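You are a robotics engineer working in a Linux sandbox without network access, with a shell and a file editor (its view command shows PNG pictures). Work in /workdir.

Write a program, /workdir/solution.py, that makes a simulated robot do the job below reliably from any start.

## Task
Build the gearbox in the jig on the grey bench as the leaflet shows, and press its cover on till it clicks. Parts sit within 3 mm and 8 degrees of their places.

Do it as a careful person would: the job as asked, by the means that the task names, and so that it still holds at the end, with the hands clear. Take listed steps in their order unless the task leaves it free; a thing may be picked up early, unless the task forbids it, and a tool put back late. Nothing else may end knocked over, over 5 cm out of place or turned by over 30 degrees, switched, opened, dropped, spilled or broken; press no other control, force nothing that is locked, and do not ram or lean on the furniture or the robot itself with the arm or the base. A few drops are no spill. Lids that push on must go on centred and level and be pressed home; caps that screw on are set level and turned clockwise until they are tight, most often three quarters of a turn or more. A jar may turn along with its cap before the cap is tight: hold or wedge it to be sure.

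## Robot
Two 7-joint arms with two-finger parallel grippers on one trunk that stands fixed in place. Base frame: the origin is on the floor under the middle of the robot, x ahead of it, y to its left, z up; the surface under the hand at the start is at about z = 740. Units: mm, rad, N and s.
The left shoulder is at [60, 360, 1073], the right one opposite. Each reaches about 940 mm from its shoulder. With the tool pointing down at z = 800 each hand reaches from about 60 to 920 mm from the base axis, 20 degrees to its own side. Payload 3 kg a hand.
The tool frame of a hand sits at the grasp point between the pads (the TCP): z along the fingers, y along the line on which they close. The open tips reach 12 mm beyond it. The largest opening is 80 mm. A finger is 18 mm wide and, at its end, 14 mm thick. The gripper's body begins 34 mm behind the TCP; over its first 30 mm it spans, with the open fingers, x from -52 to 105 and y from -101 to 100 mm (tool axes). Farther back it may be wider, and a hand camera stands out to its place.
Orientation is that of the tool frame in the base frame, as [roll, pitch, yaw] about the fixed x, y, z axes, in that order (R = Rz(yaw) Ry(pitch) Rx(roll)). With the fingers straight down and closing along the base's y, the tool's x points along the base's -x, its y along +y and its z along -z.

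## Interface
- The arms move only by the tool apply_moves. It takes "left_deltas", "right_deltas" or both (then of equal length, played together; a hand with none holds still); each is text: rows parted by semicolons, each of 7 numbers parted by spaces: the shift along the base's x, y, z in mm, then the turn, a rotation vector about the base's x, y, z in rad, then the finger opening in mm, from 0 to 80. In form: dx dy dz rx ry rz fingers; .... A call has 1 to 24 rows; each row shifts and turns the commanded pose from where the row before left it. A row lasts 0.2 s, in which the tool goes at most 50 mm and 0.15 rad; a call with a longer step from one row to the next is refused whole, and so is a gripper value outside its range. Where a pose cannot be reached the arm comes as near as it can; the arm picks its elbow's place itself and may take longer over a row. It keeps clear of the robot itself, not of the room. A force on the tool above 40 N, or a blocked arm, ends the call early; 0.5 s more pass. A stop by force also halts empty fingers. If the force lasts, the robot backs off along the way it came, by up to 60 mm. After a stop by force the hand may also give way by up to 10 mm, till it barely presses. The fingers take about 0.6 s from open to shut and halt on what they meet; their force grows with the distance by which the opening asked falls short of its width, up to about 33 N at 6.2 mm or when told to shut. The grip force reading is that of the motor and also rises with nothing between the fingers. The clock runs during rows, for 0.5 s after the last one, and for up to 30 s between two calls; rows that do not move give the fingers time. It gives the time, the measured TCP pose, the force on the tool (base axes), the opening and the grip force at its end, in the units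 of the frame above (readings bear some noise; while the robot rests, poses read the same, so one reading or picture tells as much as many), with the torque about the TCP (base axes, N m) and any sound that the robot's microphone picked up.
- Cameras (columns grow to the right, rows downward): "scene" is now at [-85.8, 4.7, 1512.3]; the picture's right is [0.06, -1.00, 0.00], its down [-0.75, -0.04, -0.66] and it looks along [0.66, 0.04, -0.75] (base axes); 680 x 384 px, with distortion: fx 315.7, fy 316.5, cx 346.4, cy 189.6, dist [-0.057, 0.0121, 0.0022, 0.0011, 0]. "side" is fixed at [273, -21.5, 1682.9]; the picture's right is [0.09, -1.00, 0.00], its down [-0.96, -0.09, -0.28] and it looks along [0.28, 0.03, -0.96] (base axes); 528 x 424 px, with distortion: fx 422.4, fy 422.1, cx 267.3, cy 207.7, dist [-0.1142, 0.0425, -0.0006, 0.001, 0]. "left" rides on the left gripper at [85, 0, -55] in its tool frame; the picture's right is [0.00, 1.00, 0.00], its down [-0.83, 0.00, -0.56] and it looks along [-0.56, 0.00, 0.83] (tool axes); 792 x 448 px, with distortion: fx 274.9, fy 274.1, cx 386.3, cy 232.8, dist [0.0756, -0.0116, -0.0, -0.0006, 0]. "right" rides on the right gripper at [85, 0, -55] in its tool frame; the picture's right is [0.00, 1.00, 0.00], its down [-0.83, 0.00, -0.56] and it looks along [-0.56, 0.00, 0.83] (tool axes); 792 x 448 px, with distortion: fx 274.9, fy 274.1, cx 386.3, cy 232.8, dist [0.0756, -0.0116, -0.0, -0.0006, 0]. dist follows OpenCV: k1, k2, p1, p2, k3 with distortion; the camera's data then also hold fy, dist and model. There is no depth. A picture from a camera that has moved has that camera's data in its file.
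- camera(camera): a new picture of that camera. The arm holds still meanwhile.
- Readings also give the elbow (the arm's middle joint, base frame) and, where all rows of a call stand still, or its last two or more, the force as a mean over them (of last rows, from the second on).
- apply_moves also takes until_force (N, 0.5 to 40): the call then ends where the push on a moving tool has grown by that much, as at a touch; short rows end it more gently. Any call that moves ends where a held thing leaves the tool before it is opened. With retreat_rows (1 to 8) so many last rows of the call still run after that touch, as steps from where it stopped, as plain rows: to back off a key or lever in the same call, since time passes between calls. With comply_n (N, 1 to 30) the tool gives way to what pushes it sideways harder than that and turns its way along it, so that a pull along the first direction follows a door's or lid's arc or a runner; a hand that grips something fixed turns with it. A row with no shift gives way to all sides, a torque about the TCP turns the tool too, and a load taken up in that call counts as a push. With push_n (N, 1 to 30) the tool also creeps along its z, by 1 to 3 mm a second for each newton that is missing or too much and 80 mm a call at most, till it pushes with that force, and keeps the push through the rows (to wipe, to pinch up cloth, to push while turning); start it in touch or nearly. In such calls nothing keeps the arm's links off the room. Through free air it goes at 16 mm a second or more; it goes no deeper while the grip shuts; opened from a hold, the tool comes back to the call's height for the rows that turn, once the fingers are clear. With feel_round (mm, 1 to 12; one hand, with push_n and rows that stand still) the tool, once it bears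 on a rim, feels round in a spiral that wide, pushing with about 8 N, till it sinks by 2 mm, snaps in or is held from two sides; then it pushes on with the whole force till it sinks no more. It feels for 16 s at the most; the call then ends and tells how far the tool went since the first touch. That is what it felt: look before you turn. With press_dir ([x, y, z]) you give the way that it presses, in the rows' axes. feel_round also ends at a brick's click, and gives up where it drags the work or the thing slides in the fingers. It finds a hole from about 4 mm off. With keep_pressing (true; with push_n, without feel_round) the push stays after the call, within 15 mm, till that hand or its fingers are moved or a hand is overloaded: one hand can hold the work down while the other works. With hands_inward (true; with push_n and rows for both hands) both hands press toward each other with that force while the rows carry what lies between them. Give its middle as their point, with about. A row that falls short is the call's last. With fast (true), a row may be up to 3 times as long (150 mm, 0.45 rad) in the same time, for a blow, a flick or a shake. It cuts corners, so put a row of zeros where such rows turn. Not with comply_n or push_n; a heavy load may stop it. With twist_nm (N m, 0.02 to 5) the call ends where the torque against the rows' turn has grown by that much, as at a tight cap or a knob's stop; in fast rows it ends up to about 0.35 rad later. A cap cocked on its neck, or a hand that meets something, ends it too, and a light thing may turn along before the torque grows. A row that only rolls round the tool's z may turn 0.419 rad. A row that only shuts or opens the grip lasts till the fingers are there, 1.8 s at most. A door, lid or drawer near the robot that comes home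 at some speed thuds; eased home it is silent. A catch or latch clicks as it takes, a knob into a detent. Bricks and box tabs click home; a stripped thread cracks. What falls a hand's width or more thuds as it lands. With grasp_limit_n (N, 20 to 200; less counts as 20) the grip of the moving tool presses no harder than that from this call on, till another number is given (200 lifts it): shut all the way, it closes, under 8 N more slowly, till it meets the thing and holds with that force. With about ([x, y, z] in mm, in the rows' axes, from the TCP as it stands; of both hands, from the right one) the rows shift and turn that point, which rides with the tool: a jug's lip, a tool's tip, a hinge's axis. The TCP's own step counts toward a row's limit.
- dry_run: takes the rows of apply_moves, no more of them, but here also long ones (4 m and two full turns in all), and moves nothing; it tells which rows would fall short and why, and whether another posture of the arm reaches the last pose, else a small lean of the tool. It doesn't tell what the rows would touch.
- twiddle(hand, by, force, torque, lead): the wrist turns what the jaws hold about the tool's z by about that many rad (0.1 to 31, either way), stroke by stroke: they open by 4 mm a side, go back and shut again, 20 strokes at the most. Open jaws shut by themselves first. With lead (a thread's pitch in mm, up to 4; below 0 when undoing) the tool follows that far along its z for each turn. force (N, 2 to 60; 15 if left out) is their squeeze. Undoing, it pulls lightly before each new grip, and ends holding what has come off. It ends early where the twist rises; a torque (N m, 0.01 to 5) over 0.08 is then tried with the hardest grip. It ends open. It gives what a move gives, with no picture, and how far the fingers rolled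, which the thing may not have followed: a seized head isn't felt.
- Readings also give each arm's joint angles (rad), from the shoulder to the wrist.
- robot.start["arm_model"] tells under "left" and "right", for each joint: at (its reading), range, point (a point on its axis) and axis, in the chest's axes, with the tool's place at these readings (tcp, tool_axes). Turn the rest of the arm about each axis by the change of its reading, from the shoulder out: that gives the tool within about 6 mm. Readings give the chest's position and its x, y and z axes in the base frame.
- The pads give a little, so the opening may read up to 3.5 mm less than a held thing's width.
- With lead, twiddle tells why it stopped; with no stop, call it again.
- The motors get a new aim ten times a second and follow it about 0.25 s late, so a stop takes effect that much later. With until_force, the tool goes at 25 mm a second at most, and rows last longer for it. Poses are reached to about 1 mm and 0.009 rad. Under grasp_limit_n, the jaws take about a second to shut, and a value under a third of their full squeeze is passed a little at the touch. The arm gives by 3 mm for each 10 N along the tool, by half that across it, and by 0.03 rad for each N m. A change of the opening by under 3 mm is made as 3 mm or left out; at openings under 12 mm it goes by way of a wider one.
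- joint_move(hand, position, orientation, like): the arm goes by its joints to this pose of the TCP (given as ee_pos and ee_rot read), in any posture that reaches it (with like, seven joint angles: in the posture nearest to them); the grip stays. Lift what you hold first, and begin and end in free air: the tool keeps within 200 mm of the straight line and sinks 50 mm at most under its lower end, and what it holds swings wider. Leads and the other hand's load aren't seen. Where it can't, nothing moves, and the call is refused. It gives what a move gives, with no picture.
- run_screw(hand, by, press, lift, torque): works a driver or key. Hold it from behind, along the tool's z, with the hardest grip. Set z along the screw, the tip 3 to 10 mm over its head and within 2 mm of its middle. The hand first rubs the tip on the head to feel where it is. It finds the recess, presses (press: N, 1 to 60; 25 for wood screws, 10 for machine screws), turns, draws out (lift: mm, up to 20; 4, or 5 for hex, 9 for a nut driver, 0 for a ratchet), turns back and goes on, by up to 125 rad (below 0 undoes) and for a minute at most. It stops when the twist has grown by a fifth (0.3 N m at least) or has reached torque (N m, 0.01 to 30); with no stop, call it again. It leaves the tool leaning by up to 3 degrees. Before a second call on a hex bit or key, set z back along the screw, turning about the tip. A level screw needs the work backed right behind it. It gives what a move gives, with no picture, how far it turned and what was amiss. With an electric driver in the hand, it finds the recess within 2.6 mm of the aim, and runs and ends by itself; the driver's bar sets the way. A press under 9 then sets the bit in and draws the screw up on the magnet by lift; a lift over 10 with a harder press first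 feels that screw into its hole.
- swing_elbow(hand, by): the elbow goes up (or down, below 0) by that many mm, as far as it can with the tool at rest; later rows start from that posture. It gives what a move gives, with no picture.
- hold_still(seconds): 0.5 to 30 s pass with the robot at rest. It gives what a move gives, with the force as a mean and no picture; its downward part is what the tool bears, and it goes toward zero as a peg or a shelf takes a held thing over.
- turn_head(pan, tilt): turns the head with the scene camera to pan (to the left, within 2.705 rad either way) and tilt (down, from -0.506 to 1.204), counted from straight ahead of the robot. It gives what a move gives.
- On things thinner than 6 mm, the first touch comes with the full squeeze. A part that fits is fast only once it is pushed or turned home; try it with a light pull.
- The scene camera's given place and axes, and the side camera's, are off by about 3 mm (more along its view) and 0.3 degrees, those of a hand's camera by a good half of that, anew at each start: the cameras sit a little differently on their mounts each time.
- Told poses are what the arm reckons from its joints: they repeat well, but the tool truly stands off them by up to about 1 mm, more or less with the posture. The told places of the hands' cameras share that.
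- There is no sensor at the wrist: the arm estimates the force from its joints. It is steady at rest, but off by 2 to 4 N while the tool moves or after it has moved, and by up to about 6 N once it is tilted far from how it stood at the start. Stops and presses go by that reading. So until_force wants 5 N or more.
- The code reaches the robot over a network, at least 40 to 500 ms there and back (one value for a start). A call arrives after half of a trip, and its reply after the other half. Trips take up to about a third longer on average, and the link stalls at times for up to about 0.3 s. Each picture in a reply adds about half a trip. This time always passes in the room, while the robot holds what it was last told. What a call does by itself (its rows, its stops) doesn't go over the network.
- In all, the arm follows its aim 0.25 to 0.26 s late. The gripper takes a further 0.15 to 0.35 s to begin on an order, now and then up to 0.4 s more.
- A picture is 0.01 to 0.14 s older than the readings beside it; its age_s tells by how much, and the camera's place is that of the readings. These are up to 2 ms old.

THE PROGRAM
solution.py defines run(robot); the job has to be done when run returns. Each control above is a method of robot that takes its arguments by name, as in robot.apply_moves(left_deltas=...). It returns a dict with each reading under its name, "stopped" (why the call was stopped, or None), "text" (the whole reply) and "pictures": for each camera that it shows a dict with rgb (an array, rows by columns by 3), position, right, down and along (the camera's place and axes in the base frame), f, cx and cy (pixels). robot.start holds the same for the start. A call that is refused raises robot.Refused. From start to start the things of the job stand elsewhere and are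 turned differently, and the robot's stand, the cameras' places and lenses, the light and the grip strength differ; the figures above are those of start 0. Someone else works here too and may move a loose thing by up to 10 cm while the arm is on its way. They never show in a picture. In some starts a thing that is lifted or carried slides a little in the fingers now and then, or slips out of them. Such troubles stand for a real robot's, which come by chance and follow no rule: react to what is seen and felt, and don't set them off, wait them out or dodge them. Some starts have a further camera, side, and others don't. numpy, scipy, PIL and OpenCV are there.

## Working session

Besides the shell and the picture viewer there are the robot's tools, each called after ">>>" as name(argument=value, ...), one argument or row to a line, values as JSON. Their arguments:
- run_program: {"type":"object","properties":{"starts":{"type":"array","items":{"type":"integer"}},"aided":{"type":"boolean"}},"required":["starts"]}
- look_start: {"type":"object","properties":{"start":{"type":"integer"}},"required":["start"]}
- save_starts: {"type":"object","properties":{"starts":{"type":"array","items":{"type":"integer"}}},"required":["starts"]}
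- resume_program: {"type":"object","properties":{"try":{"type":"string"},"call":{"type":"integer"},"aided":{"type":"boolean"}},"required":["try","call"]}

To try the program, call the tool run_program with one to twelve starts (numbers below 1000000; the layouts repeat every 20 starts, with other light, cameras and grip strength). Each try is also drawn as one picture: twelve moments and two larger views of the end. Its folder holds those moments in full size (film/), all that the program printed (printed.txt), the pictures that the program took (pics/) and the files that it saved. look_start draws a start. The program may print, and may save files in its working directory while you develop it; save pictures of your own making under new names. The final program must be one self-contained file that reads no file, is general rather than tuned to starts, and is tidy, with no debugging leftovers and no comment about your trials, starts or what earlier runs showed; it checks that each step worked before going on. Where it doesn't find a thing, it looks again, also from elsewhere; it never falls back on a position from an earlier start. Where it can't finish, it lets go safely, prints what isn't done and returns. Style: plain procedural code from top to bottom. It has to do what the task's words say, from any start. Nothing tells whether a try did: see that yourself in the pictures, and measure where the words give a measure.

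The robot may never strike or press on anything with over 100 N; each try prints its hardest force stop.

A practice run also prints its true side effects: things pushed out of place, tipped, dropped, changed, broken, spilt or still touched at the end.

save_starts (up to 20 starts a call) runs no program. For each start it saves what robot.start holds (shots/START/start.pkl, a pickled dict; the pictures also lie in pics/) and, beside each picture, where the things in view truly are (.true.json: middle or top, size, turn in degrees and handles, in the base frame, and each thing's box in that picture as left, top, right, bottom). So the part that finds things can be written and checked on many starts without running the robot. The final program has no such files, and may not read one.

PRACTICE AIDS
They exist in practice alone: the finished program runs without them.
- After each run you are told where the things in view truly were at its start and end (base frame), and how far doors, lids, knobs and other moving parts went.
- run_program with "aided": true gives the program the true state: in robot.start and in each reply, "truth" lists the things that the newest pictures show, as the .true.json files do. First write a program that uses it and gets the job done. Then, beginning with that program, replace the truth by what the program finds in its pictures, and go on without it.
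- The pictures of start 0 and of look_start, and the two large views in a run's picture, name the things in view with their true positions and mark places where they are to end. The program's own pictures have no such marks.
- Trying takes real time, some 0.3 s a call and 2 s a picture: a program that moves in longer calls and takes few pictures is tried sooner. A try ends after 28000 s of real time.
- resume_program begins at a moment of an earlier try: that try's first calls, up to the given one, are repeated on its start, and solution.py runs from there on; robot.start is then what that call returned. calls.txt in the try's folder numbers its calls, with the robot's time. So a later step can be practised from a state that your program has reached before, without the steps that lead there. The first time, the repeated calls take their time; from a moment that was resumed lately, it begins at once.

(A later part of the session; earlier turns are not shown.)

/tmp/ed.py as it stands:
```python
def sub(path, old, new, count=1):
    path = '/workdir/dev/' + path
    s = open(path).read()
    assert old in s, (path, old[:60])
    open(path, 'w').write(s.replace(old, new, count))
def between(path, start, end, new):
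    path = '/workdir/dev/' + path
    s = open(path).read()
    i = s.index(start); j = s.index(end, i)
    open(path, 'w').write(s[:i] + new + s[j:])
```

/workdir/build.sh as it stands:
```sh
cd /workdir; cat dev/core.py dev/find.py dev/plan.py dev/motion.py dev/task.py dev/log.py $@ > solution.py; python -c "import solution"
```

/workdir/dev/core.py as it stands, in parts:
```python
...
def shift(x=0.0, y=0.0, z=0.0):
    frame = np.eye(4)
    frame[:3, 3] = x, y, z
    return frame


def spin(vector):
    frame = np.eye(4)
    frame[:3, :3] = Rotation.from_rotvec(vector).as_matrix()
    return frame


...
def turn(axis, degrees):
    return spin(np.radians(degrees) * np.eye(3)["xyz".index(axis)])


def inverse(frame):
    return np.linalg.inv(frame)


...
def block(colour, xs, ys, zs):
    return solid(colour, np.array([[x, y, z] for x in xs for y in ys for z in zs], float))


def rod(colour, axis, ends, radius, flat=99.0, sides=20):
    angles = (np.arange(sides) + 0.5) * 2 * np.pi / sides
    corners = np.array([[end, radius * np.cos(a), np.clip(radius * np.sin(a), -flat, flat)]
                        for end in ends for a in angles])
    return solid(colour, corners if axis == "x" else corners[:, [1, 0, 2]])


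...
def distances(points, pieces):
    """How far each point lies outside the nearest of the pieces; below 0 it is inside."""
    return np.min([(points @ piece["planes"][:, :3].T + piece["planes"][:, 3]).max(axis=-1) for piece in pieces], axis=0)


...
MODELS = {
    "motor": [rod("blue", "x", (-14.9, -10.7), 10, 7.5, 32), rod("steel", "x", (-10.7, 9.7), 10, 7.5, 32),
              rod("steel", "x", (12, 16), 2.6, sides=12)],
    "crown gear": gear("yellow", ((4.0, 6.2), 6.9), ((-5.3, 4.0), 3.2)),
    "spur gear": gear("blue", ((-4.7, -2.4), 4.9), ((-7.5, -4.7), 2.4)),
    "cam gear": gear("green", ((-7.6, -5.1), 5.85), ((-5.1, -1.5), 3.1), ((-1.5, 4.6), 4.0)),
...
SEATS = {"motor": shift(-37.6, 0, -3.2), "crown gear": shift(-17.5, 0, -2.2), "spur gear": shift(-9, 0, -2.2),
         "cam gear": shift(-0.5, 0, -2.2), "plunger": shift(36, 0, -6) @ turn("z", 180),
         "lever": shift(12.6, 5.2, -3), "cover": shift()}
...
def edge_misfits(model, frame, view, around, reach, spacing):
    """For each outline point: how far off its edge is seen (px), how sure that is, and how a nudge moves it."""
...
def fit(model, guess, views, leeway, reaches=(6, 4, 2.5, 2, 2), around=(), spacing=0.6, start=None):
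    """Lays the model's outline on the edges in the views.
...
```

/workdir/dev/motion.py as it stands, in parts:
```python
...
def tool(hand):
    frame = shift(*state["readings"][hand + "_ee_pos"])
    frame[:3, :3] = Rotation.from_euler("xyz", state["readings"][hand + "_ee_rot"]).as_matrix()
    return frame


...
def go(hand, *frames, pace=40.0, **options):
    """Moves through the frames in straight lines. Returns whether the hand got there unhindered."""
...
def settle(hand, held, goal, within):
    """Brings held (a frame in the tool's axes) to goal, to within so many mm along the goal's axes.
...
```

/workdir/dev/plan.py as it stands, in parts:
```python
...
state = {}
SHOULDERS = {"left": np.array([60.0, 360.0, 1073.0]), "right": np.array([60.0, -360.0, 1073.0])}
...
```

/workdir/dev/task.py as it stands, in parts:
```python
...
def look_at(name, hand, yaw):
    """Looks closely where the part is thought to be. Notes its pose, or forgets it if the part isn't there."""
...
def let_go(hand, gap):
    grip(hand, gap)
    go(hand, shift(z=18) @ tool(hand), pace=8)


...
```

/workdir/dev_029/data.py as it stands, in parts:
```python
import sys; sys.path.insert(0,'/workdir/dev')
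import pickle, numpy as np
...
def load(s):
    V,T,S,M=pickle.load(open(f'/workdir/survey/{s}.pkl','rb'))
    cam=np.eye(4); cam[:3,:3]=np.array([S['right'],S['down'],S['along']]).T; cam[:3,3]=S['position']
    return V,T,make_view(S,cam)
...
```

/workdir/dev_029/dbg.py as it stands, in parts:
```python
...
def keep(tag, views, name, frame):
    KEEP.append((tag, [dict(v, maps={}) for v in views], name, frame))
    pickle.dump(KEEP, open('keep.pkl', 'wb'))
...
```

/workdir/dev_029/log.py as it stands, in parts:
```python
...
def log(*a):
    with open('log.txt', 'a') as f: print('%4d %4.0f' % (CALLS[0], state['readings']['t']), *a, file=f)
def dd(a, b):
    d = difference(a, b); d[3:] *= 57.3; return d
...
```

```bash
cat > /tmp/v.py <<'E'
import sys,glob,pickle; sys.path.insert(0,'/workdir/dev')
from data import *
R=[0,84,-84,117,-117,180]
D=pickle.load(open('/tmp/plD.pkl','rb')); M=MODELS['plunger']
S=[]
for run,call,t,res,V,kn in D[::2]:
    F=max(res,key=lambda r:r[1])[0]; F=F@spin([-np.arctan2(F[2,1],F[2,2]),0,0])
    kn=[p for p in kn if distances(F[:3,3],[p])<30]
    S.append((max((fit(M,F@turn('x',a),V,(2,2,2,.02,4,4),(3,2),kn,0.4) for a in R if abs(abs(a)-t)<10),key=lambda r:r[1])[0],V,kn))
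def model(p):
    r,x0,x1,x2,x3,w1,t1,w2,f,t3,b=p
    return [rod("white","x",(-15,x0),r),block("white",(x0,x1),(-w1,w1),(-b,t1)),block("white",(x1,x2),(-w2,w2),(-b,f)),block("white",(x2,x3),(-w2,w2),(-b,t3))]
def score(p):
    M=model(p); o=[]
    for F,V,kn in S:
        G=fit(M,F,V,(2,2,2,.02,4,4),(2,),kn,0.4)[0]
        m,w,_=map(np.concatenate,zip(*[edge_misfits(M,G,v,kn,2,0.4) for v in V]))
        o.append(np.mean(w*np.exp(-(m/0.9)**2)))
    return np.mean(o)
p=np.array([3.8,0,4,12.6,15,3.4,3.5,3.25,-.2,2.7,3.7]); best=score(p); print(best)
for step in (.4,.2,.1):
    for i in range(len(p)):
        for s in (1,-1):
            moved=False
            while True:
                q=p.copy(); q[i]+=s*step; v=score(q)
                if v<=best+2e-4: break
                p,best,moved=q,v,True
            if moved: break
    print(p,best,flush=True)
E
time OMP_NUM_THREADS=1 python /tmp/v.py
```

```text
0.716333170335504
[ 3.8   0.    4.   12.2  15.    3.4   3.5   3.25 -0.6   2.7   3.7 ] 0.7312876177197121
[ 4.    0.2   4.   12.   14.8   3.6   3.5   3.45 -1.    2.7   3.7 ] 0.7829312550069841
[ 4.    0.1   3.9  12.   14.8   3.6   3.5   3.45 -1.    2.7   3.7 ] 0.7850013287463922
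real	1m6.033s
user	1m5.303s
sys	0m0.230s
```

```bash
cd /tmp; cat > e1.py <<'E'
from ed import *
between('core.py', '    "plunger": [rod', '    "lever": [rod', '''    "plunger": [rod("white", "x", (-15, 0), 3.95), block("white", (0, 3.9), (-3.6, 3.6), (-3.7, 3.5)),
                block("white", (3.9, 12), (-3.45, 3.45), (-3.7, -1)), block("white", (12, 14.8), (-3.45, 3.45), (-3.7, 2.7))],
''')
E
python e1.py; cat > /tmp/v.py <<'E'
import sys,glob,pickle; sys.path.insert(0,'/workdir/dev')
from data import *
R=[0,84,-84,117,-117,180]
D=pickle.load(open('/tmp/plD.pkl','rb')); M=MODELS['plunger']
out=[]
for run,call,t,res,V,kn in D:
    F=max(res,key=lambda r:r[1])[0]; F=F@spin([-np.arctan2(F[2,1],F[2,2]),0,0])
    res=[fit(M,F@turn('x',a),V,(2,2,2,.02,4,4),(3,2),kn,0.4) for a in R]
    s=np.array([x[1] for x in res])
    good=[j for j,a in enumerate(R) if abs(abs(a)-t)<10]
    out.append((round(max(s[good])-max(np.delete(s,good)),2), round(max(s[good])-s[0],2),run,call,t))
print([tuple(map(lambda x: x if isinstance(x,str) else float(x),o)) for o in sorted(out)[:14]])
E
OMP_NUM_THREADS=1 python /tmp/v.py; cd /workdir; grep -A3 "plan plunger.*seat" runs/031*/log.txt runs/029*/log.txt | grep "Hagain" | cut -c12-150 | sed 's/log.txt//; s/  */ /g'
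```

```text
[(0.01, 0.0, '50', 496.0, 0.0), (0.03, 0.06, '51', 296.0, 84.0), (0.04, 0.0, '41', 443.0, 0.0), (0.04, 0.19, '44', 551.0, 84.0), (0.06, 0.0, '47', 391.0, 0.0), (0.06, 0.06, '42', 500.0, 84.0), (0.06, 0.06, '44', 764.0, 84.0), (0.06, 0.08, '44', 374.0, 84.0), (0.06, 0.09, '44', 367.0, 84.0), (0.06, 0.09, '44', 444.0, 84.0), (0.06, 0.16, '44', 531.0, 84.0), (0.06, 0.23, '45', 453.0, 180.0), (0.06, 0.24, '45', 407.0, 180.0), (0.06, 0.24, '45', 421.0, 180.0)]
art42/- 606 843 hand [ 0.1 2.7 -4.1] [5.5 9.5 0. ] 0.63 gap 6.6 T[-0.2 0.4 1.1] y90 t9 Hagain [-0.2 0.1 -0.1] 0.80
art45/- 493 727 hand [-0.1 -0.3 -3. ] [-0.1 3. -0. ] 1.00 gap 6.3 T[-0. 0.4 -1.8] y90 t105 Hagain [ 0.5 -0. 0.1] 1.00
art46/- 395 696 hand [-0. 1.8 -4.4] [ 0.1 8.9 -0.1] 0.74 gap 6.2 T[ 0.4 0.3 -0.4] y90 t1 Hagain [ 0.1 -0.1 0.1] 0.53
art47/- 293 421 hand [ 0. 0.6 -4.1] [ 0. -3.6 0.2] 0.98 gap 6.3 T[-0.4 -0.1 0.5] y90 t1 Hagain [ 1.9 0.1 -0. ] 1.00
art49/- 278 417 hand [-0. 1.7 -5.3] [ 0.3 7.7 -0.2] 0.74 gap 6.3 T[-1.3 -0.1 -0.8] y90 t1 Hagain [-0.4 0.3 -0. ] 0.78
art50/- 369 564 hand [-0.1 3.2 -3.2] [3.9 8.7 0.5] 0.64 gap 7.0 T[-0.1 0.4 2.1] y90 t17 Hagain [-0.1 -0.1 0.1] 0.73
art51/- 284 382 hand [ 0.3 0.6 -4.3] [-0.1 -4.7 -0.1] 0.97 gap 6.1 T[-0.3 -0.8 -1.1] y90 t88 Hagain [ 0.2 0.1 -0.2] 1.00
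art40/- 341 578 hand [ 0.1 1.8 -4.2] [-2.7 7. 0.7] 0.79 gap 6.8 T[ 0.6 -0.6 -0.6] y90 t2 Hagain [-0.1 -0.2 -0.1] 0.88
art41/- 314 487 hand [ 0. 0.7 -3.9] [-0.6 -0.2 0.2] 0.99 gap 6.4 T[-0.2 -1. 0.4] y90 t5 Hagain [ 0.4 0.4 -0.2] 0.98
art48/- 264 387 hand [ 0.1 2. -4.5] [ 1.4 10.4 0.1] 0.71 gap 7.1 T[ 0. -0.7 -0.5] y91 t2 Hagain [-0.6 0.4 -0. ] 0.79
```

```bash
cd /workdir; cat > dev/x.py <<'E'
def revive(robot, run_, call):
    K = []
    with open(f'/workdir/runs/{run_}/keep.pkl', 'rb') as f:
        while True:
            try: K.append(pickle.load(f))
            except EOFError: break
    k = [k for k in K if k['call'] <= call][-1]
    state.clear()
    state.update(robot=robot, readings=robot.hold_still(seconds=0.5), mount={}, parts=k['parts'], leaflets=[], housing=k['housing'], jig=k['housing'],
                 edge=k['housing'][0, 3] - 365, clutter=[], doubts=[], measured_by=None, hand="left", sounds="", random=np.random.default_rng(0))
    state["aim"] = {hand: tool(hand) for hand in SHOULDERS}
    state['gap'] = {hand: 80.0 for hand in SHOULDERS}
    for j in K:
        if j['tag'] == 'hand':
            m = inverse(j['tool']) @ j['views'][0]['camera']
            L = [l for l in open(f'/workdir/runs/{run_}/log.txt') if ' plan ' in l and int(l.split()[0]) <= j['call']][-1]
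            state['mount']['left' if ' left ' in L else 'right'] = m
    return k
def trial():
    n = int(open('/tmp/trial.txt').read()); open('/tmp/trial.txt', 'w').write(str(n + 1)); return n
def run(robot):
    k = revive(robot, '031_start42', 258); hand = 'left'; name = 'cam gear'
    u, v = [(0, 0.6), (0, -0.6), (1.0, -0.25), (-1.0, -0.25), (0, 0.3), (0.5, -0.25)][trial()]
    state['gap'][hand] = 8.7
    held = inverse(k['tool']) @ k['frame']; goal = state['housing'] @ shift(u, v, 7.5) @ SEATS[name]
    go(hand, goal @ inverse(held), until_force=8); settle(hand, held, goal, (0.2, 0.15, 0.5))
    e = dd(goal, tool(hand) @ held)
    let_go(hand, 17.7); state['parts'][name] = state['housing'] @ SEATS[name]
    look_at(name, hand, -90)
    print(u, v, e, dd(state['housing'] @ SEATS[name], state['parts'][name]))
E
echo 0 > /tmp/trial.txt; sh build.sh dev/x.py
```

```text
(no output)
```

>>> resume_program(
  try="031_start42",
  call=258,
)

```text
start 42: the program ran to its end; ended at 370 s after 15 calls; force stops 0; side effects: none; picture: runs/032_start42/film.png
truly, at the start (base frame, mm): pinion motor middle [585.0, 301.0, 748.0], turned 87.0 degrees; yellow crown gear middle [727.0, 33.0, 745.0], turned -119.0 degrees; blue spur gear middle [625.0, 247.0, 760.0], turned -90.0 degrees; green cam gear middle [625.0, 163.0, 760.0], turned -90.0 degrees; white plunger middle [625.0, -110.0, 757.0], turned 90.0 degrees; black lever middle [524.0, -109.0, 747.0], turned -74.0 degrees; labelled cover middle [682.0, -182.0, 744.0], turned -82.0 degrees; open housing middle [665.0, 30.0, 754.0], turned -90.0 degrees; orange fish middle [780.0, -310.0, 759.0], turned -140.0 degrees; gearbox leaflet middle [925.0, -48.0, 873.0], turned -101.0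 degrees; pond disc middle [650.0, -355.0, 754.0], turned -90.0 degrees; orange fish middle [780.0, -354.0, 759.0], turned -90.0 degrees; orange fish middle [780.0, -398.0, 759.0], turned -40.0 degrees; purple fish middle [780.0, -442.0, 759.0], turned -115.0 degrees
truly, at the end (base frame, mm): pinion motor middle [664.0, 68.0, 757.0], turned -90.0 degrees; yellow crown gear middle [665.0, 48.0, 758.0], turned -91.0 degrees; blue spur gear middle [665.0, 39.0, 758.0], turned -91.0 degrees; green cam gear middle [666.0, 29.0, 760.0], turned -87.0 degrees; white plunger middle [625.0, -110.0, 757.0], turned 90.0 degrees; black lever middle [524.0, -109.0, 747.0], turned -74.0 degrees; labelled cover middle [682.0, -182.0, 744.0], turned -82.0 degrees; open housing middle [665.0, 30.0, 754.0], turned -90.0 degrees; gearbox leaflet middle [925.0, -48.0, 873.0], turned -101.0 degrees; orange fish middle [780.0, -310.0, 759.0], turned -140.0 degrees; pond disc middle [650.0, -355.0, 754.0], turned -90.0 degrees; orange fish middle [780.0, -354.0, 759.0], turned -90.0 degrees; game motor middle [616.0, -731.0, 748.0], turned -4.0 degrees; orange fish middle [780.0, -398.0, 759.0], turned -40.0 degrees; game tub middle [665.0, -569.0, 755.0], turned -90.0 degrees; purple fish middle [780.0, -442.0, 759.0], turned -115.0 degrees
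0 0.6 [ 0.1 -0.2 -0.5 -0.3  0.1  0. ] [ 2.2  1.1  1.7 -7.4 -0.8 11.7]
```

>>> resume_program(
  try="031_start42",
  call=258,
)

```text
start 42: the program ran to its end; ended at 377 s after 22 calls; force stops 0; side effects: none; picture: runs/033_start42/film.png
truly, at the start (base frame, mm): pinion motor middle [585.0, 301.0, 748.0], turned 87.0 degrees; yellow crown gear middle [727.0, 33.0, 745.0], turned -119.0 degrees; blue spur gear middle [625.0, 247.0, 760.0], turned -90.0 degrees; green cam gear middle [625.0, 163.0, 760.0], turned -90.0 degrees; white plunger middle [625.0, -110.0, 757.0], turned 90.0 degrees; black lever middle [524.0, -109.0, 747.0], turned -74.0 degrees; labelled cover middle [682.0, -182.0, 744.0], turned -82.0 degrees; open housing middle [665.0, 30.0, 754.0], turned -90.0 degrees; orange fish middle [780.0, -310.0, 759.0], turned -140.0 degrees; gearbox leaflet middle [925.0, -48.0, 873.0], turned -101.0 degrees; pond disc middle [650.0, -355.0, 754.0], turned -90.0 degrees; orange fish middle [780.0, -354.0, 759.0], turned -90.0 degrees; orange fish middle [780.0, -398.0, 759.0], turned -40.0 degrees; purple fish middle [780.0, -442.0, 759.0], turned -115.0 degrees
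truly, at the end (base frame, mm): pinion motor middle [664.0, 68.0, 757.0], turned -90.0 degrees; yellow crown gear middle [665.0, 48.0, 758.0], turned -91.0 degrees; blue spur gear middle [665.0, 39.0, 758.0], turned -91.0 degrees; green cam gear middle [665.0, 31.0, 758.0], turned -90.0 degrees; white plunger middle [625.0, -110.0, 757.0], turned 90.0 degrees; black lever middle [524.0, -109.0, 747.0], turned -74.0 degrees; labelled cover middle [682.0, -182.0, 744.0], turned -82.0 degrees; open housing middle [665.0, 30.0, 754.0], turned -90.0 degrees; gearbox leaflet middle [925.0, -48.0, 873.0], turned -101.0 degrees; orange fish middle [780.0, -310.0, 759.0], turned -140.0 degrees; pond disc middle [650.0, -355.0, 754.0], turned -90.0 degrees; orange fish middle [780.0, -354.0, 759.0], turned -90.0 degrees; game motor middle [616.0, -731.0, 748.0], turned -4.0 degrees; orange fish middle [780.0, -398.0, 759.0], turned -40.0 degrees; game tub middle [665.0, -569.0, 755.0], turned -90.0 degrees; purple fish middle [780.0, -442.0, 759.0], turned -115.0 degrees
0 -0.6 [-0.1  0.1 -0.1  0.1 -0.4 -0. ] [ 0.5 -0.6  0.1 -0.1  0.  -0.6]
```

>>> resume_program(
  try="031_start42",
  call=258,
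)

```text
start 42: the program ran to its end; ended at 391 s after 36 calls; force stops 0; side effects: none; picture: runs/034_start42/film.png
truly, at the start (base frame, mm): pinion motor middle [585.0, 301.0, 748.0], turned 87.0 degrees; yellow crown gear middle [727.0, 33.0, 745.0], turned -119.0 degrees; blue spur gear middle [625.0, 247.0, 760.0], turned -90.0 degrees; green cam gear middle [625.0, 163.0, 760.0], turned -90.0 degrees; white plunger middle [625.0, -110.0, 757.0], turned 90.0 degrees; black lever middle [524.0, -109.0, 747.0], turned -74.0 degrees; labelled cover middle [682.0, -182.0, 744.0], turned -82.0 degrees; open housing middle [665.0, 30.0, 754.0], turned -90.0 degrees; orange fish middle [780.0, -310.0, 759.0], turned -140.0 degrees; gearbox leaflet middle [925.0, -48.0, 873.0], turned -101.0 degrees; pond disc middle [650.0, -355.0, 754.0], turned -90.0 degrees; orange fish middle [780.0, -354.0, 759.0], turned -90.0 degrees; orange fish middle [780.0, -398.0, 759.0], turned -40.0 degrees; purple fish middle [780.0, -442.0, 759.0], turned -115.0 degrees
truly, at the end (base frame, mm): pinion motor middle [664.0, 68.0, 757.0], turned -90.0 degrees; yellow crown gear middle [665.0, 48.0, 758.0], turned -91.0 degrees; blue spur gear middle [665.0, 39.0, 758.0], turned -91.0 degrees; green cam gear middle [665.0, 31.0, 758.0], turned -90.0 degrees; white plunger middle [625.0, -110.0, 757.0], turned 90.0 degrees; black lever middle [524.0, -109.0, 747.0], turned -74.0 degrees; labelled cover middle [682.0, -182.0, 744.0], turned -82.0 degrees; open housing middle [665.0, 30.0, 754.0], turned -90.0 degrees; gearbox leaflet middle [925.0, -48.0, 873.0], turned -101.0 degrees; orange fish middle [780.0, -310.0, 759.0], turned -140.0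 degrees; pond disc middle [650.0, -355.0, 754.0], turned -90.0 degrees; orange fish middle [780.0, -354.0, 759.0], turned -90.0 degrees; game motor middle [616.0, -731.0, 748.0], turned -4.0 degrees; orange fish middle [780.0, -398.0, 759.0], turned -40.0 degrees; game tub middle [665.0, -569.0, 755.0], turned -90.0 degrees; purple fish middle [780.0, -442.0, 759.0], turned -115.0 degrees
1.0 -0.25 [ 0.3  0.   0.2 -0.1 -0.2 -0.1] [-0.3 -0.2  0.3  1.2  0.  -0.2]
```

>>> resume_program(
  try="031_start42",
  call=258,
)

```text
start 42: the program ran to its end; ended at 382 s after 27 calls; force stops 0; side effects: none; picture: runs/035_start42/film.png
truly, at the start (base frame, mm): pinion motor middle [585.0, 301.0, 748.0], turned 87.0 degrees; yellow crown gear middle [727.0, 33.0, 745.0], turned -119.0 degrees; blue spur gear middle [625.0, 247.0, 760.0], turned -90.0 degrees; green cam gear middle [625.0, 163.0, 760.0], turned -90.0 degrees; white plunger middle [625.0, -110.0, 757.0], turned 90.0 degrees; black lever middle [524.0, -109.0, 747.0], turned -74.0 degrees; labelled cover middle [682.0, -182.0, 744.0], turned -82.0 degrees; open housing middle [665.0, 30.0, 754.0], turned -90.0 degrees; orange fish middle [780.0, -310.0, 759.0], turned -140.0 degrees; gearbox leaflet middle [925.0, -48.0, 873.0], turned -101.0 degrees; pond disc middle [650.0, -355.0, 754.0], turned -90.0 degrees; orange fish middle [780.0, -354.0, 759.0], turned -90.0 degrees; orange fish middle [780.0, -398.0, 759.0], turned -40.0 degrees; purple fish middle [780.0, -442.0, 759.0], turned -115.0 degrees
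truly, at the end (base frame, mm): pinion motor middle [664.0, 68.0, 757.0], turned -90.0 degrees; yellow crown gear middle [665.0, 48.0, 758.0], turned -91.0 degrees; blue spur gear middle [665.0, 39.0, 758.0], turned -91.0 degrees; green cam gear middle [665.0, 30.0, 758.0], turned -90.0 degrees; white plunger middle [625.0, -110.0, 757.0], turned 90.0 degrees; black lever middle [524.0, -109.0, 747.0], turned -74.0 degrees; labelled cover middle [682.0, -182.0, 744.0], turned -82.0 degrees; open housing middle [665.0, 30.0, 754.0], turned -90.0 degrees; gearbox leaflet middle [925.0, -48.0, 873.0], turned -101.0 degrees; orange fish middle [780.0, -310.0, 759.0], turned -140.0 degrees; pond disc middle [650.0, -355.0, 754.0], turned -90.0 degrees; orange fish middle [780.0, -354.0, 759.0], turned -90.0 degrees; game motor middle [616.0, -731.0, 748.0], turned -4.0 degrees; orange fish middle [780.0, -398.0, 759.0], turned -40.0 degrees; game tub middle [665.0, -569.0, 755.0], turned -90.0 degrees; purple fish middle [780.0, -442.0, 759.0], turned -115.0 degrees
-1.0 -0.25 [-0.1  0.1 -0.1  0.4  0.2 -0.1] [ 0.6 -0.4  0.1  0.2  0.  -0.2]
```

```bash
cd /workdir; cat build.sh; wc -l dev/*.py; cat dev/core.py
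```

```text
cd /workdir; cat dev/core.py dev/find.py dev/plan.py dev/motion.py dev/task.py dev/log.py $@ > solution.py; python -c "import solution"
    40 dev/bundle.py
    61 dev/bundle2.py
   351 dev/core.py
    34 dev/data.py
    53 dev/dbg.py
    39 dev/e1.py
    18 dev/e2.py
    17 dev/e3.py
    31 dev/e4.py
    18 dev/e5.py
    29 dev/e6.py
    20 dev/e7.py
   181 dev/find.py
    13 dev/fix.py
    30 dev/geo.py
    59 dev/lib0.py
    76 dev/log.py
    18 dev/mont.py
   217 dev/motion.py
   283 dev/plan.py
    92 dev/shape.py
    12 dev/show.py
   314 dev/task.py
    25 dev/tune.py
    33 dev/viz.py
    30 dev/x.py
  2094 total
from contextlib import suppress
from functools import lru_cache
from itertools import product, takewhile

import cv2
import numpy as np
from scipy import ndimage
from scipy.spatial import ConvexHull
from scipy.spatial.transform import Rotation


# ---------------------------------------------------------------- frames

def shift(x=0.0, y=0.0, z=0.0):
    frame = np.eye(4)
    frame[:3, 3] = x, y, z
    return frame


def spin(vector):
    frame = np.eye(4)
    frame[:3, :3] = Rotation.from_rotvec(vector).as_matrix()
    return frame


@lru_cache(maxsize=2000)
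def turn(axis, degrees):
    return spin(np.radians(degrees) * np.eye(3)["xyz".index(axis)])


def inverse(frame):
    return np.linalg.inv(frame)


def carry(frame, points):
    return np.asarray(points, float) @ frame[:3, :3].T + frame[:3, 3]


def nudged(frame, step):
    """The frame shifted by step[:3] (mm) and turned by step[3:] (rad) in its own axes."""
    return frame @ shift(*step[:3]) @ spin(step[3:])


def difference(frame, other):
    """The step that nudges frame to other."""
    between = inverse(frame) @ other
    return np.r_[between[:3, 3], Rotation.from_matrix(between[:3, :3]).as_rotvec()]


def unit(vectors):
    return vectors / np.maximum(np.linalg.norm(vectors, axis=-1, keepdims=True), 1e-9)


def heading(vector):
    return np.degrees(np.arctan2(vector[1], vector[0]))


# ---------------------------------------------------------------- shapes

def solid(colour, corners):
    """A convex piece of a model. Pieces without a colour only hide what is behind them."""
    hull = ConvexHull(corners)
    return {"colour": colour, "corners": corners[np.sort(hull.vertices)], "planes": np.unique(hull.equations.round(6), axis=0)}


def block(colour, xs, ys, zs):
    return solid(colour, np.array([[x, y, z] for x in xs for y in ys for z in zs], float))


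def rod(colour, axis, ends, radius, flat=99.0, sides=20):
    angles = (np.arange(sides) + 0.5) * 2 * np.pi / sides
    corners = np.array([[end, radius * np.cos(a), np.clip(radius * np.sin(a), -flat, flat)]
                        for end in ends for a in angles])
    return solid(colour, corners if axis == "x" else corners[:, [1, 0, 2]])


def gear(colour, *wheels):
    return [rod(colour, "y", ends, radius) for ends, radius in wheels] + [rod("steel", "y", (-10, 10), 0.75, sides=8)]


def placed(model, frame):
    """The model's pieces, moved by frame."""
    back = inverse(frame)
    return [{"colour": piece["colour"], "corners": carry(frame, piece["corners"]), "planes": piece["planes"] @ back}
            for piece in model]


def corners_of(model):
    return np.vstack([piece["corners"] for piece in model])


def lowest(model, frame):
    return carry(frame, corners_of(model))[:, 2].min()


def distances(points, pieces):
    """How far each point lies outside the nearest of the pieces; below 0 it is inside."""
    return np.min([(points @ piece["planes"][:, :3].T + piece["planes"][:, 3]).max(axis=-1) for piece in pieces], axis=0)


def both_sides(colour, xs, ys, zs):
    return [block(colour, xs, side * np.array(ys), zs) for side in (1, -1)]


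MODELS = {
    "motor": [rod("blue", "x", (-14.9, -10.7), 10, 7.5, 32), rod("steel", "x", (-10.7, 9.7), 10, 7.5, 32),
              rod("steel", "x", (12, 16), 2.6, sides=12)],
    "crown gear": gear("yellow", ((4.0, 6.2), 6.9), ((-5.3, 4.0), 3.2)),
    "spur gear": gear("blue", ((-4.7, -2.4), 4.9), ((-7.5, -4.7), 2.4)),
    "cam gear": gear("green", ((-7.6, -5.1), 5.85), ((-5.1, -1.5), 3.1), ((-1.5, 4.6), 4.0)),
    "plunger": [rod("white", "x", (-15, 0), 3.95), block("white", (0, 3.9), (-3.6, 3.6), (-3.7, 3.5)),
                block("white", (3.9, 12), (-3.45, 3.45), (-3.7, -1)), block("white", (12, 14.8), (-3.45, 3.45), (-3.7, 2.7))],
    "lever": [rod("black", "y", (-3.2, 3.2), 3.65), block("black", (-8.5, 18.6), (-1.75, 1.75), (-1.75, 1.75)),
              block("black", (14.3, 18.6), (-1.75, 1.75), (0, 7.9)),
              block("black", (-1.8, 1.8), (-1.75, 1.75), (-9.4, 0))],
    "cover": [block("orange", (-54.9, 17.2), (-12, 12), (0, 8.5)),
              solid("orange", np.array([[x, side * y, z] for x in (10, 54.9) for side in (1, -1)
                                        for y, z in ((9.4, 0), (9.4, 4.6), (7, 8.3), (3.5, 9.4))]))],
}

# The housing's frame lies in the middle of its rim: x toward the narrow end, z up. The seats and the kit count from it.
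SEATS = {"motor": shift(-37.6, 0, -3.2), "crown gear": shift(-17.5, 0, -2.2), "spur gear": shift(-9, 0, -2.2),
         "cam gear": shift(-0.5, 0, -2.2), "plunger": shift(36, 0, -6) @ turn("z", 180),
         "lever": shift(12.6, 5.2, -3), "cover": shift()}
HOUSING = [block("orange", (-54.8, 17.3), (-11.8, 11.8), (-12, 0)), block("orange", (0, 54.8), (-9.2, 9.2), (-12, 0))]
WALLS = (both_sides("orange", (-54.8, 17.4), (10.8, 12), (-12, 0)) + both_sides("orange", (-26, 17), (8.5, 9.5), (-12, 0))
         + both_sides("orange", (17.4, 54.8), (8.1, 9.4), (-12, 0))
         + [block("orange", (-54.8, 17.3), (-12, 12), (-12, -11)), block("orange", (0, 54.8), (-9.4, 9.4), (-12, -11)),
            block("orange", (-54.8, -53.6), (-12, 12), (-12, 0)), block("orange", (53.6, 54.8), (-9.4, 9.4), (-12, 0))])
JIG = ([block("tan", (-77, 77), (-30, 30), (-20, -12))]
       + both_sides("tan", (-63, 18), (12.5, 21), (-12, -4)) + both_sides("tan", (18, 63), (10, 21), (-12, -4))
       + [block("tan", end * np.array((55.5, 63)), (-21, 21), (-12, -4)) for end in (1, -1)]
       + [block("", end * np.array((52, 56)), (-5.5, 5.5), (-12, 0.2)) for end in (1, -1)])
RACK_SLOTS = np.array([(x, -40, 0) for x in (-217, -175, -133)])
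GEAR_RACK = [block("black", (-245, -105), (-60, -20), (-20, -17))] + [
    block("black", (x - 4, x + 4), (y - 0.6, y + 0.6), (-17, 2.1)) for x in RACK_SLOTS[:, 0] for y in (-49, -31)]
HOLDERS = [block("tan", *sides) for sides in (
    ((110, 220), (-60, -20), (-20, -17)), ((128, 152), (-43, -37), (-17, -6.7)), ((178, 189), (-45, -35), (-17, 0)),
    ((195, 201), (-44, -36), (-17, 0)), ((115, 215), (53, 67), (-20, -17)), ((121, 129), (43, 77), (-20, -10)),
    ((201, 209), (43, 77), (-20, -10)))]
KIT = JIG + GEAR_RACK + HOLDERS

# A leaflet's frame lies in the middle of its foot, with x pointing behind it.
LEAFLET = [solid("paper", np.array([[x, y, z] for y in (-210, 210) for x, z in ((0, 5), (131, 264), (193, 5))], float))]
BENCH = 740.0
RIM = BENCH + 20


# ---------------------------------------------------------------- cameras

DOWN = turn("y", 180)
TIP = 12.4
MOUNT = shift(85, 0, -55) @ turn("y", -34.2) @ turn("z", 90)

# Straight edges of a finger's black pad as its hand's camera sees them; y counts from the pad's face.
PAD_EDGES = [((8.9, 8.0, 9.33), (8.9, 2.0, 9.33)), ((-7.22, 0.06, 10.85), (-8.78, 0.33, 9.31)),
             ((-8.76, -0.09, 1.85), (-8.85, 0.04, -4.15)), ((-8.76, 1.25, -5.53), (-8.23, 6.75, -5.95)),
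             ((-5.87, 7.92, -6.05), (4.62, 7.89, -6.11)), ((8.87, 9.34, -2.83), (8.75, 9.36, 7.26))]


def project(view, points):
    local = carry(view["from_world"], points)
    depth = np.maximum(local[..., 2], 1.0)
    x, y = local[..., 0] / depth, local[..., 1] / depth
    k1, k2, p1, p2, k3 = view["dist"]
    r2 = np.minimum(x * x + y * y, 4.0)
    k = 1 + r2 * (k1 + r2 * (k2 + r2 * k3))
    return np.stack([view["f"] * (x * k + 2 * p1 * x * y + p2 * (r2 + 2 * x * x)) + view["cx"],
                     view["fy"] * (y * k + p1 * (r2 + 2 * y * y) + 2 * p2 * x * y) + view["cy"]], -1)


def in_picture(view, pixels, margin=3):
    rows, columns = view["rgb"].shape[:2]
    return np.all((pixels >= margin) & (pixels < [columns - margin, rows - margin]), axis=-1)


def sample(image, pixels):
    pixels = pixels.astype(np.float32)
    return cv2.remap(image, pixels[..., 0], pixels[..., 1], cv2.INTER_CUBIC)


def fingers(gap):
    return (both_sides("", (-9.3, 9.3), (gap / 2 - 0.2, gap / 2 + 14), (-6.3, 11.4))
            + both_sides("", (-11, 11), (gap / 2 + 4, gap / 2 + 28), (-34, -6.3)))


def make_view(picture, camera, blockers=()):
    view = {key: picture[key] for key in ("rgb", "f", "fy", "cx", "cy", "dist")}
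    view.update(camera=camera, from_world=inverse(camera), blockers=list(blockers), maps={})
    return view


COLOUR_WEIGHTS = {"blue": (-1, 0, 1), "green": (-0.5, 1, -0.5), "yellow": (0.5, 0.5, -1), "orange": (1, -1, 0),
                  "black": (-1 / 3, -1 / 3, -1 / 3), "white": (0, 0, 1), "steel": (1 / 3, 1 / 3, 1 / 3),
                  "paper": (1 / 3, 1 / 3, 1 / 3), "tan": (0.5, 0.5, -1), "not blue": (1, 0, -1)}


def colour_map(view, colour):
    """A picture that is brighter on things of this colour than around them."""
    if colour not in view["maps"]:
        rgb = view["rgb"].astype(np.float32)
        if colour in ("not orange", "not tan"):
            red, other = rgb[..., 0], rgb[..., 1 if colour == "not orange" else 2]
            view["maps"][colour] = 450 * (other - red) / (red + other + 200)
        else:
            view["maps"][colour] = rgb @ np.array(COLOUR_WEIGHTS[colour], np.float32)
    return view["maps"][colour]


def contrast(inner, outer):
    """The colour map that best tells a thing from what lies behind it."""
    if outer == "orange" or (inner, outer) in (("steel", "blue"), ("white", "tan")):
        return "not " + outer
    return inner


def find_edges(image, pixels, normals, reach, rises_too=False):
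    """Where the image drops most along each normal: the offsets in pixels, and the drops."""
    steps = np.arange(-reach - 1.5, reach + 1.6, 0.5)
    line = pixels[:, None] + steps[None, :, None] * normals[:, None]
    across = normals[:, None, ::-1] * [-1, 1]
    profile = sum(sample(image, line + k * across) for k in (-1, 0, 1)) / 3
    drop = (profile[:, :-4] + profile[:, 1:-3] - profile[:, 3:-1] - profile[:, 4:]) / 2
    drop = np.abs(drop) if rises_too else drop
    steps = steps[2:-2]
    best = np.argmax((drop * np.exp(-0.5 * (steps / (1.2 * reach)) ** 2))[:, 1:-1], axis=1) + 1
    before, peak, after = (drop[np.arange(len(pixels)), best + k] for k in (-1, 0, 1))
    fine = np.clip(0.5 * (before - after) / np.minimum(before - 2 * peak + after, -1e-6), -1, 1)
    return steps[best] + 0.5 * fine, peak


def first_hits(pieces, origin, rays):
    """The index of the piece that each ray meets first, or -1."""
    nearest, which = np.full(len(rays), np.inf), np.full(len(rays), -1)
    for index, piece in enumerate(pieces):
        planes = piece["planes"]
        slope = rays @ planes[:, :3].T
        reach = -(planes[:, :3] @ origin + planes[:, 3]) / np.where(np.abs(slope) < 1e-12, 1e-12, slope)
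        enter = np.where(slope < 0, reach, -np.inf).max(axis=1)
        hit = (enter < np.where(slope >= 0, reach, np.inf).min(axis=1)) & (enter > 0) & (enter < nearest)
        nearest[hit], which[hit] = enter[hit], index
    return which


def outline(model, frame, view, around, spacing):
    """Points along the model's visible outline: places, normals in the picture, colours inside and outside."""
    pieces = placed(model, frame) + view["blockers"] + list(around)
    eye = view["camera"][:3, 3]
    starts, ends, owners = [], [], []
    for index, piece in enumerate(pieces[:len(model)]):
        if piece["colour"]:
            ring = cv2.convexHull(project(view, piece["corners"]).astype(np.float32), returnPoints=False).ravel()
            starts.append(piece["corners"][ring])
            ends.append(piece["corners"][np.roll(ring, -1)])
            owners += [index] * len(ring)
    starts, ends, owners = np.vstack(starts), np.vstack(ends), np.array(owners)
    lengths = np.linalg.norm(ends - starts, axis=1)
    marks = np.arange(spacing / 2, lengths.sum(), spacing)
    edge = np.searchsorted(np.cumsum(lengths), marks)
    along = unit(ends - starts)[edge]
    points = ends[edge] - along * (np.cumsum(lengths)[edge] - marks)[:, None]
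    owners = owners[edge]
    middles = np.array([piece["corners"].mean(axis=0) for piece in pieces[:len(model)]])
    outward = unit(np.cross(along, points - eye))
    outward *= np.sign(np.sum(outward * (points - middles[owners]), axis=1))[:, None]
    inside, beside, beyond = first_hits(
        pieces, eye, np.vstack([points + step * outward - eye for step in (-0.05, 0.1, 0.6)])).reshape(3, -1)
    colours = np.array([piece["colour"] for piece in pieces] + [""])
    pixels = project(view, points)
    keep = ((inside == owners) & (colours[beside] != colours[owners]) & (colours[beside] == colours[beyond])
            & in_picture(view, pixels))
    normals = unit(project(view, points + 0.01 * along) - pixels)[:, ::-1] * [-1, 1]
    normals *= np.sign(np.sum(normals * (project(view, points + 0.01 * outward) - pixels), axis=1))[:, None]
    return points[keep], normals[keep], colours[owners][keep], colours[beside][keep]


def edge_misfits(model, frame, view, around, reach, spacing):
    """For each outline point: how far off its edge is seen (px), how sure that is, and how a nudge moves it."""
    points, normals, inner, outer = outline(model, frame, view, around, spacing)
    pixels = project(view, points)
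    misfits, weights = np.zeros(len(points)), np.zeros(len(points))
    for colour, other in set(zip(inner, outer)):
        chosen = (inner == colour) & (outer == other)
        kind = contrast(colour, other)
        misfits[chosen], drops = find_edges(colour_map(view, kind), pixels[chosen], normals[chosen], reach, kind == "steel")
        weights[chosen] = np.clip((drops - 5) / 12, 0, 1)
    local = carry(inverse(frame), points)
    slopes = np.stack([np.sum(normals * (project(view, carry(nudged(frame, step), local)) - pixels), axis=1) / 1e-3
                       for step in 1e-3 * np.eye(6)], axis=1)
    return misfits, weights, slopes


# A picture has to show so many mm of a thing's outline to count in full.
TELLING_OUTLINE = 35


def fit(model, guess, views, leeway, reaches=(6, 4, 2.5, 2, 2), around=(), spacing=0.6, start=None):
    """Lays the model's outline on the edges in the views.

    leeway: how far the frame may differ from the guess along (mm) and about (degrees) its own axes.
    Returns the frame and the share of the outline that lies on edges.
    """
    stiffness = np.diag(1 / (np.array(leeway, float) * np.r_[1, 1, 1, np.radians([1, 1, 1])]) ** 2)
    frame, share = guess if start is None else start, 0.0
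    for reach in reaches:
        misfits, weights, slopes = map(np.concatenate, zip(*[
            edge_misfits(model, frame, view, around, reach, spacing) for view in views]))
        if len(misfits) < 8:
            return frame, 0.0
        drift, step = difference(guess, frame), np.zeros(6)
        for width in (reach, reach / 2, reach / 4):
            trust = weights / (1 + ((misfits - slopes @ step) / width) ** 2)
            step = np.linalg.solve(slopes.T * trust @ slopes + stiffness, slopes.T * trust @ misfits - stiffness @ drift)
        frame = nudged(frame, step)
        on_edges = weights * (np.abs(misfits - slopes @ step) < 1.25)
        share = on_edges.sum() / max(len(on_edges), len(views) * TELLING_OUTLINE / spacing)
    return frame, share


def pad_misfits(picture, mount, gap, reach):
    """How far the pads' edges are seen off their expected places, how sure that is, and how a nudge moves them."""
    view = make_view(picture, mount)
    starts, ends = (np.array(PAD_EDGES)[:, k] + [0, gap / 2, 0] for k in (0, 1))
    points = np.vstack(np.linspace(starts, ends, 7))
    along = np.tile(ends - starts, (7, 1))
    points, along = np.vstack([points, points * [1, -1, 1]]), np.vstack([-along, along * [1, -1, 1]])
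    pixels = project(view, points)
    normals = unit(project(view, points + 0.001 * along) - pixels)[:, ::-1] * [1, -1]
    misfits, drops = find_edges(colour_map(view, "black"), pixels, normals, reach)
    slopes = np.stack([np.sum(normals * (project(make_view(picture, nudged(mount, step)), points) - pixels), axis=1)
                       for step in 1e-3 * np.eye(6)], axis=1) / 1e-3
    return misfits, np.clip((drops - 5) / 15, 0, 1), slopes


def fit_mount(shots):
    """The camera's true place on the hand, from pictures of the fingers at known openings, and how well it fits."""
    stiffness = np.diag(0.1 / np.r_[2, 2, 5, np.radians([0.3, 0.3, 0.3])] ** 2)
    results = []
    for depth in (0, -5, 5):
        mount = MOUNT @ shift(z=depth)
        for reach in (10, 7, 4, 2, 2):
            misfits, weights, slopes = map(np.concatenate, zip(*[
                pad_misfits(picture, mount, gap, reach) for picture, gap in shots]))
            drift, step = difference(MOUNT, mount), np.zeros(6)
            for width in (reach, reach / 2, reach / 5):
                trust = weights / (1 + ((misfits - slopes @ step) / width) ** 2)
                step = np.linalg.solve(slopes.T * trust @ slopes + stiffness,
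                                       slopes.T * trust @ misfits - stiffness @ drift)
            mount = nudged(mount, step)
        results.append((mount, np.mean(weights * (np.abs(misfits) < 0.6))))
    return max(results, key=lambda result: result[1])
```

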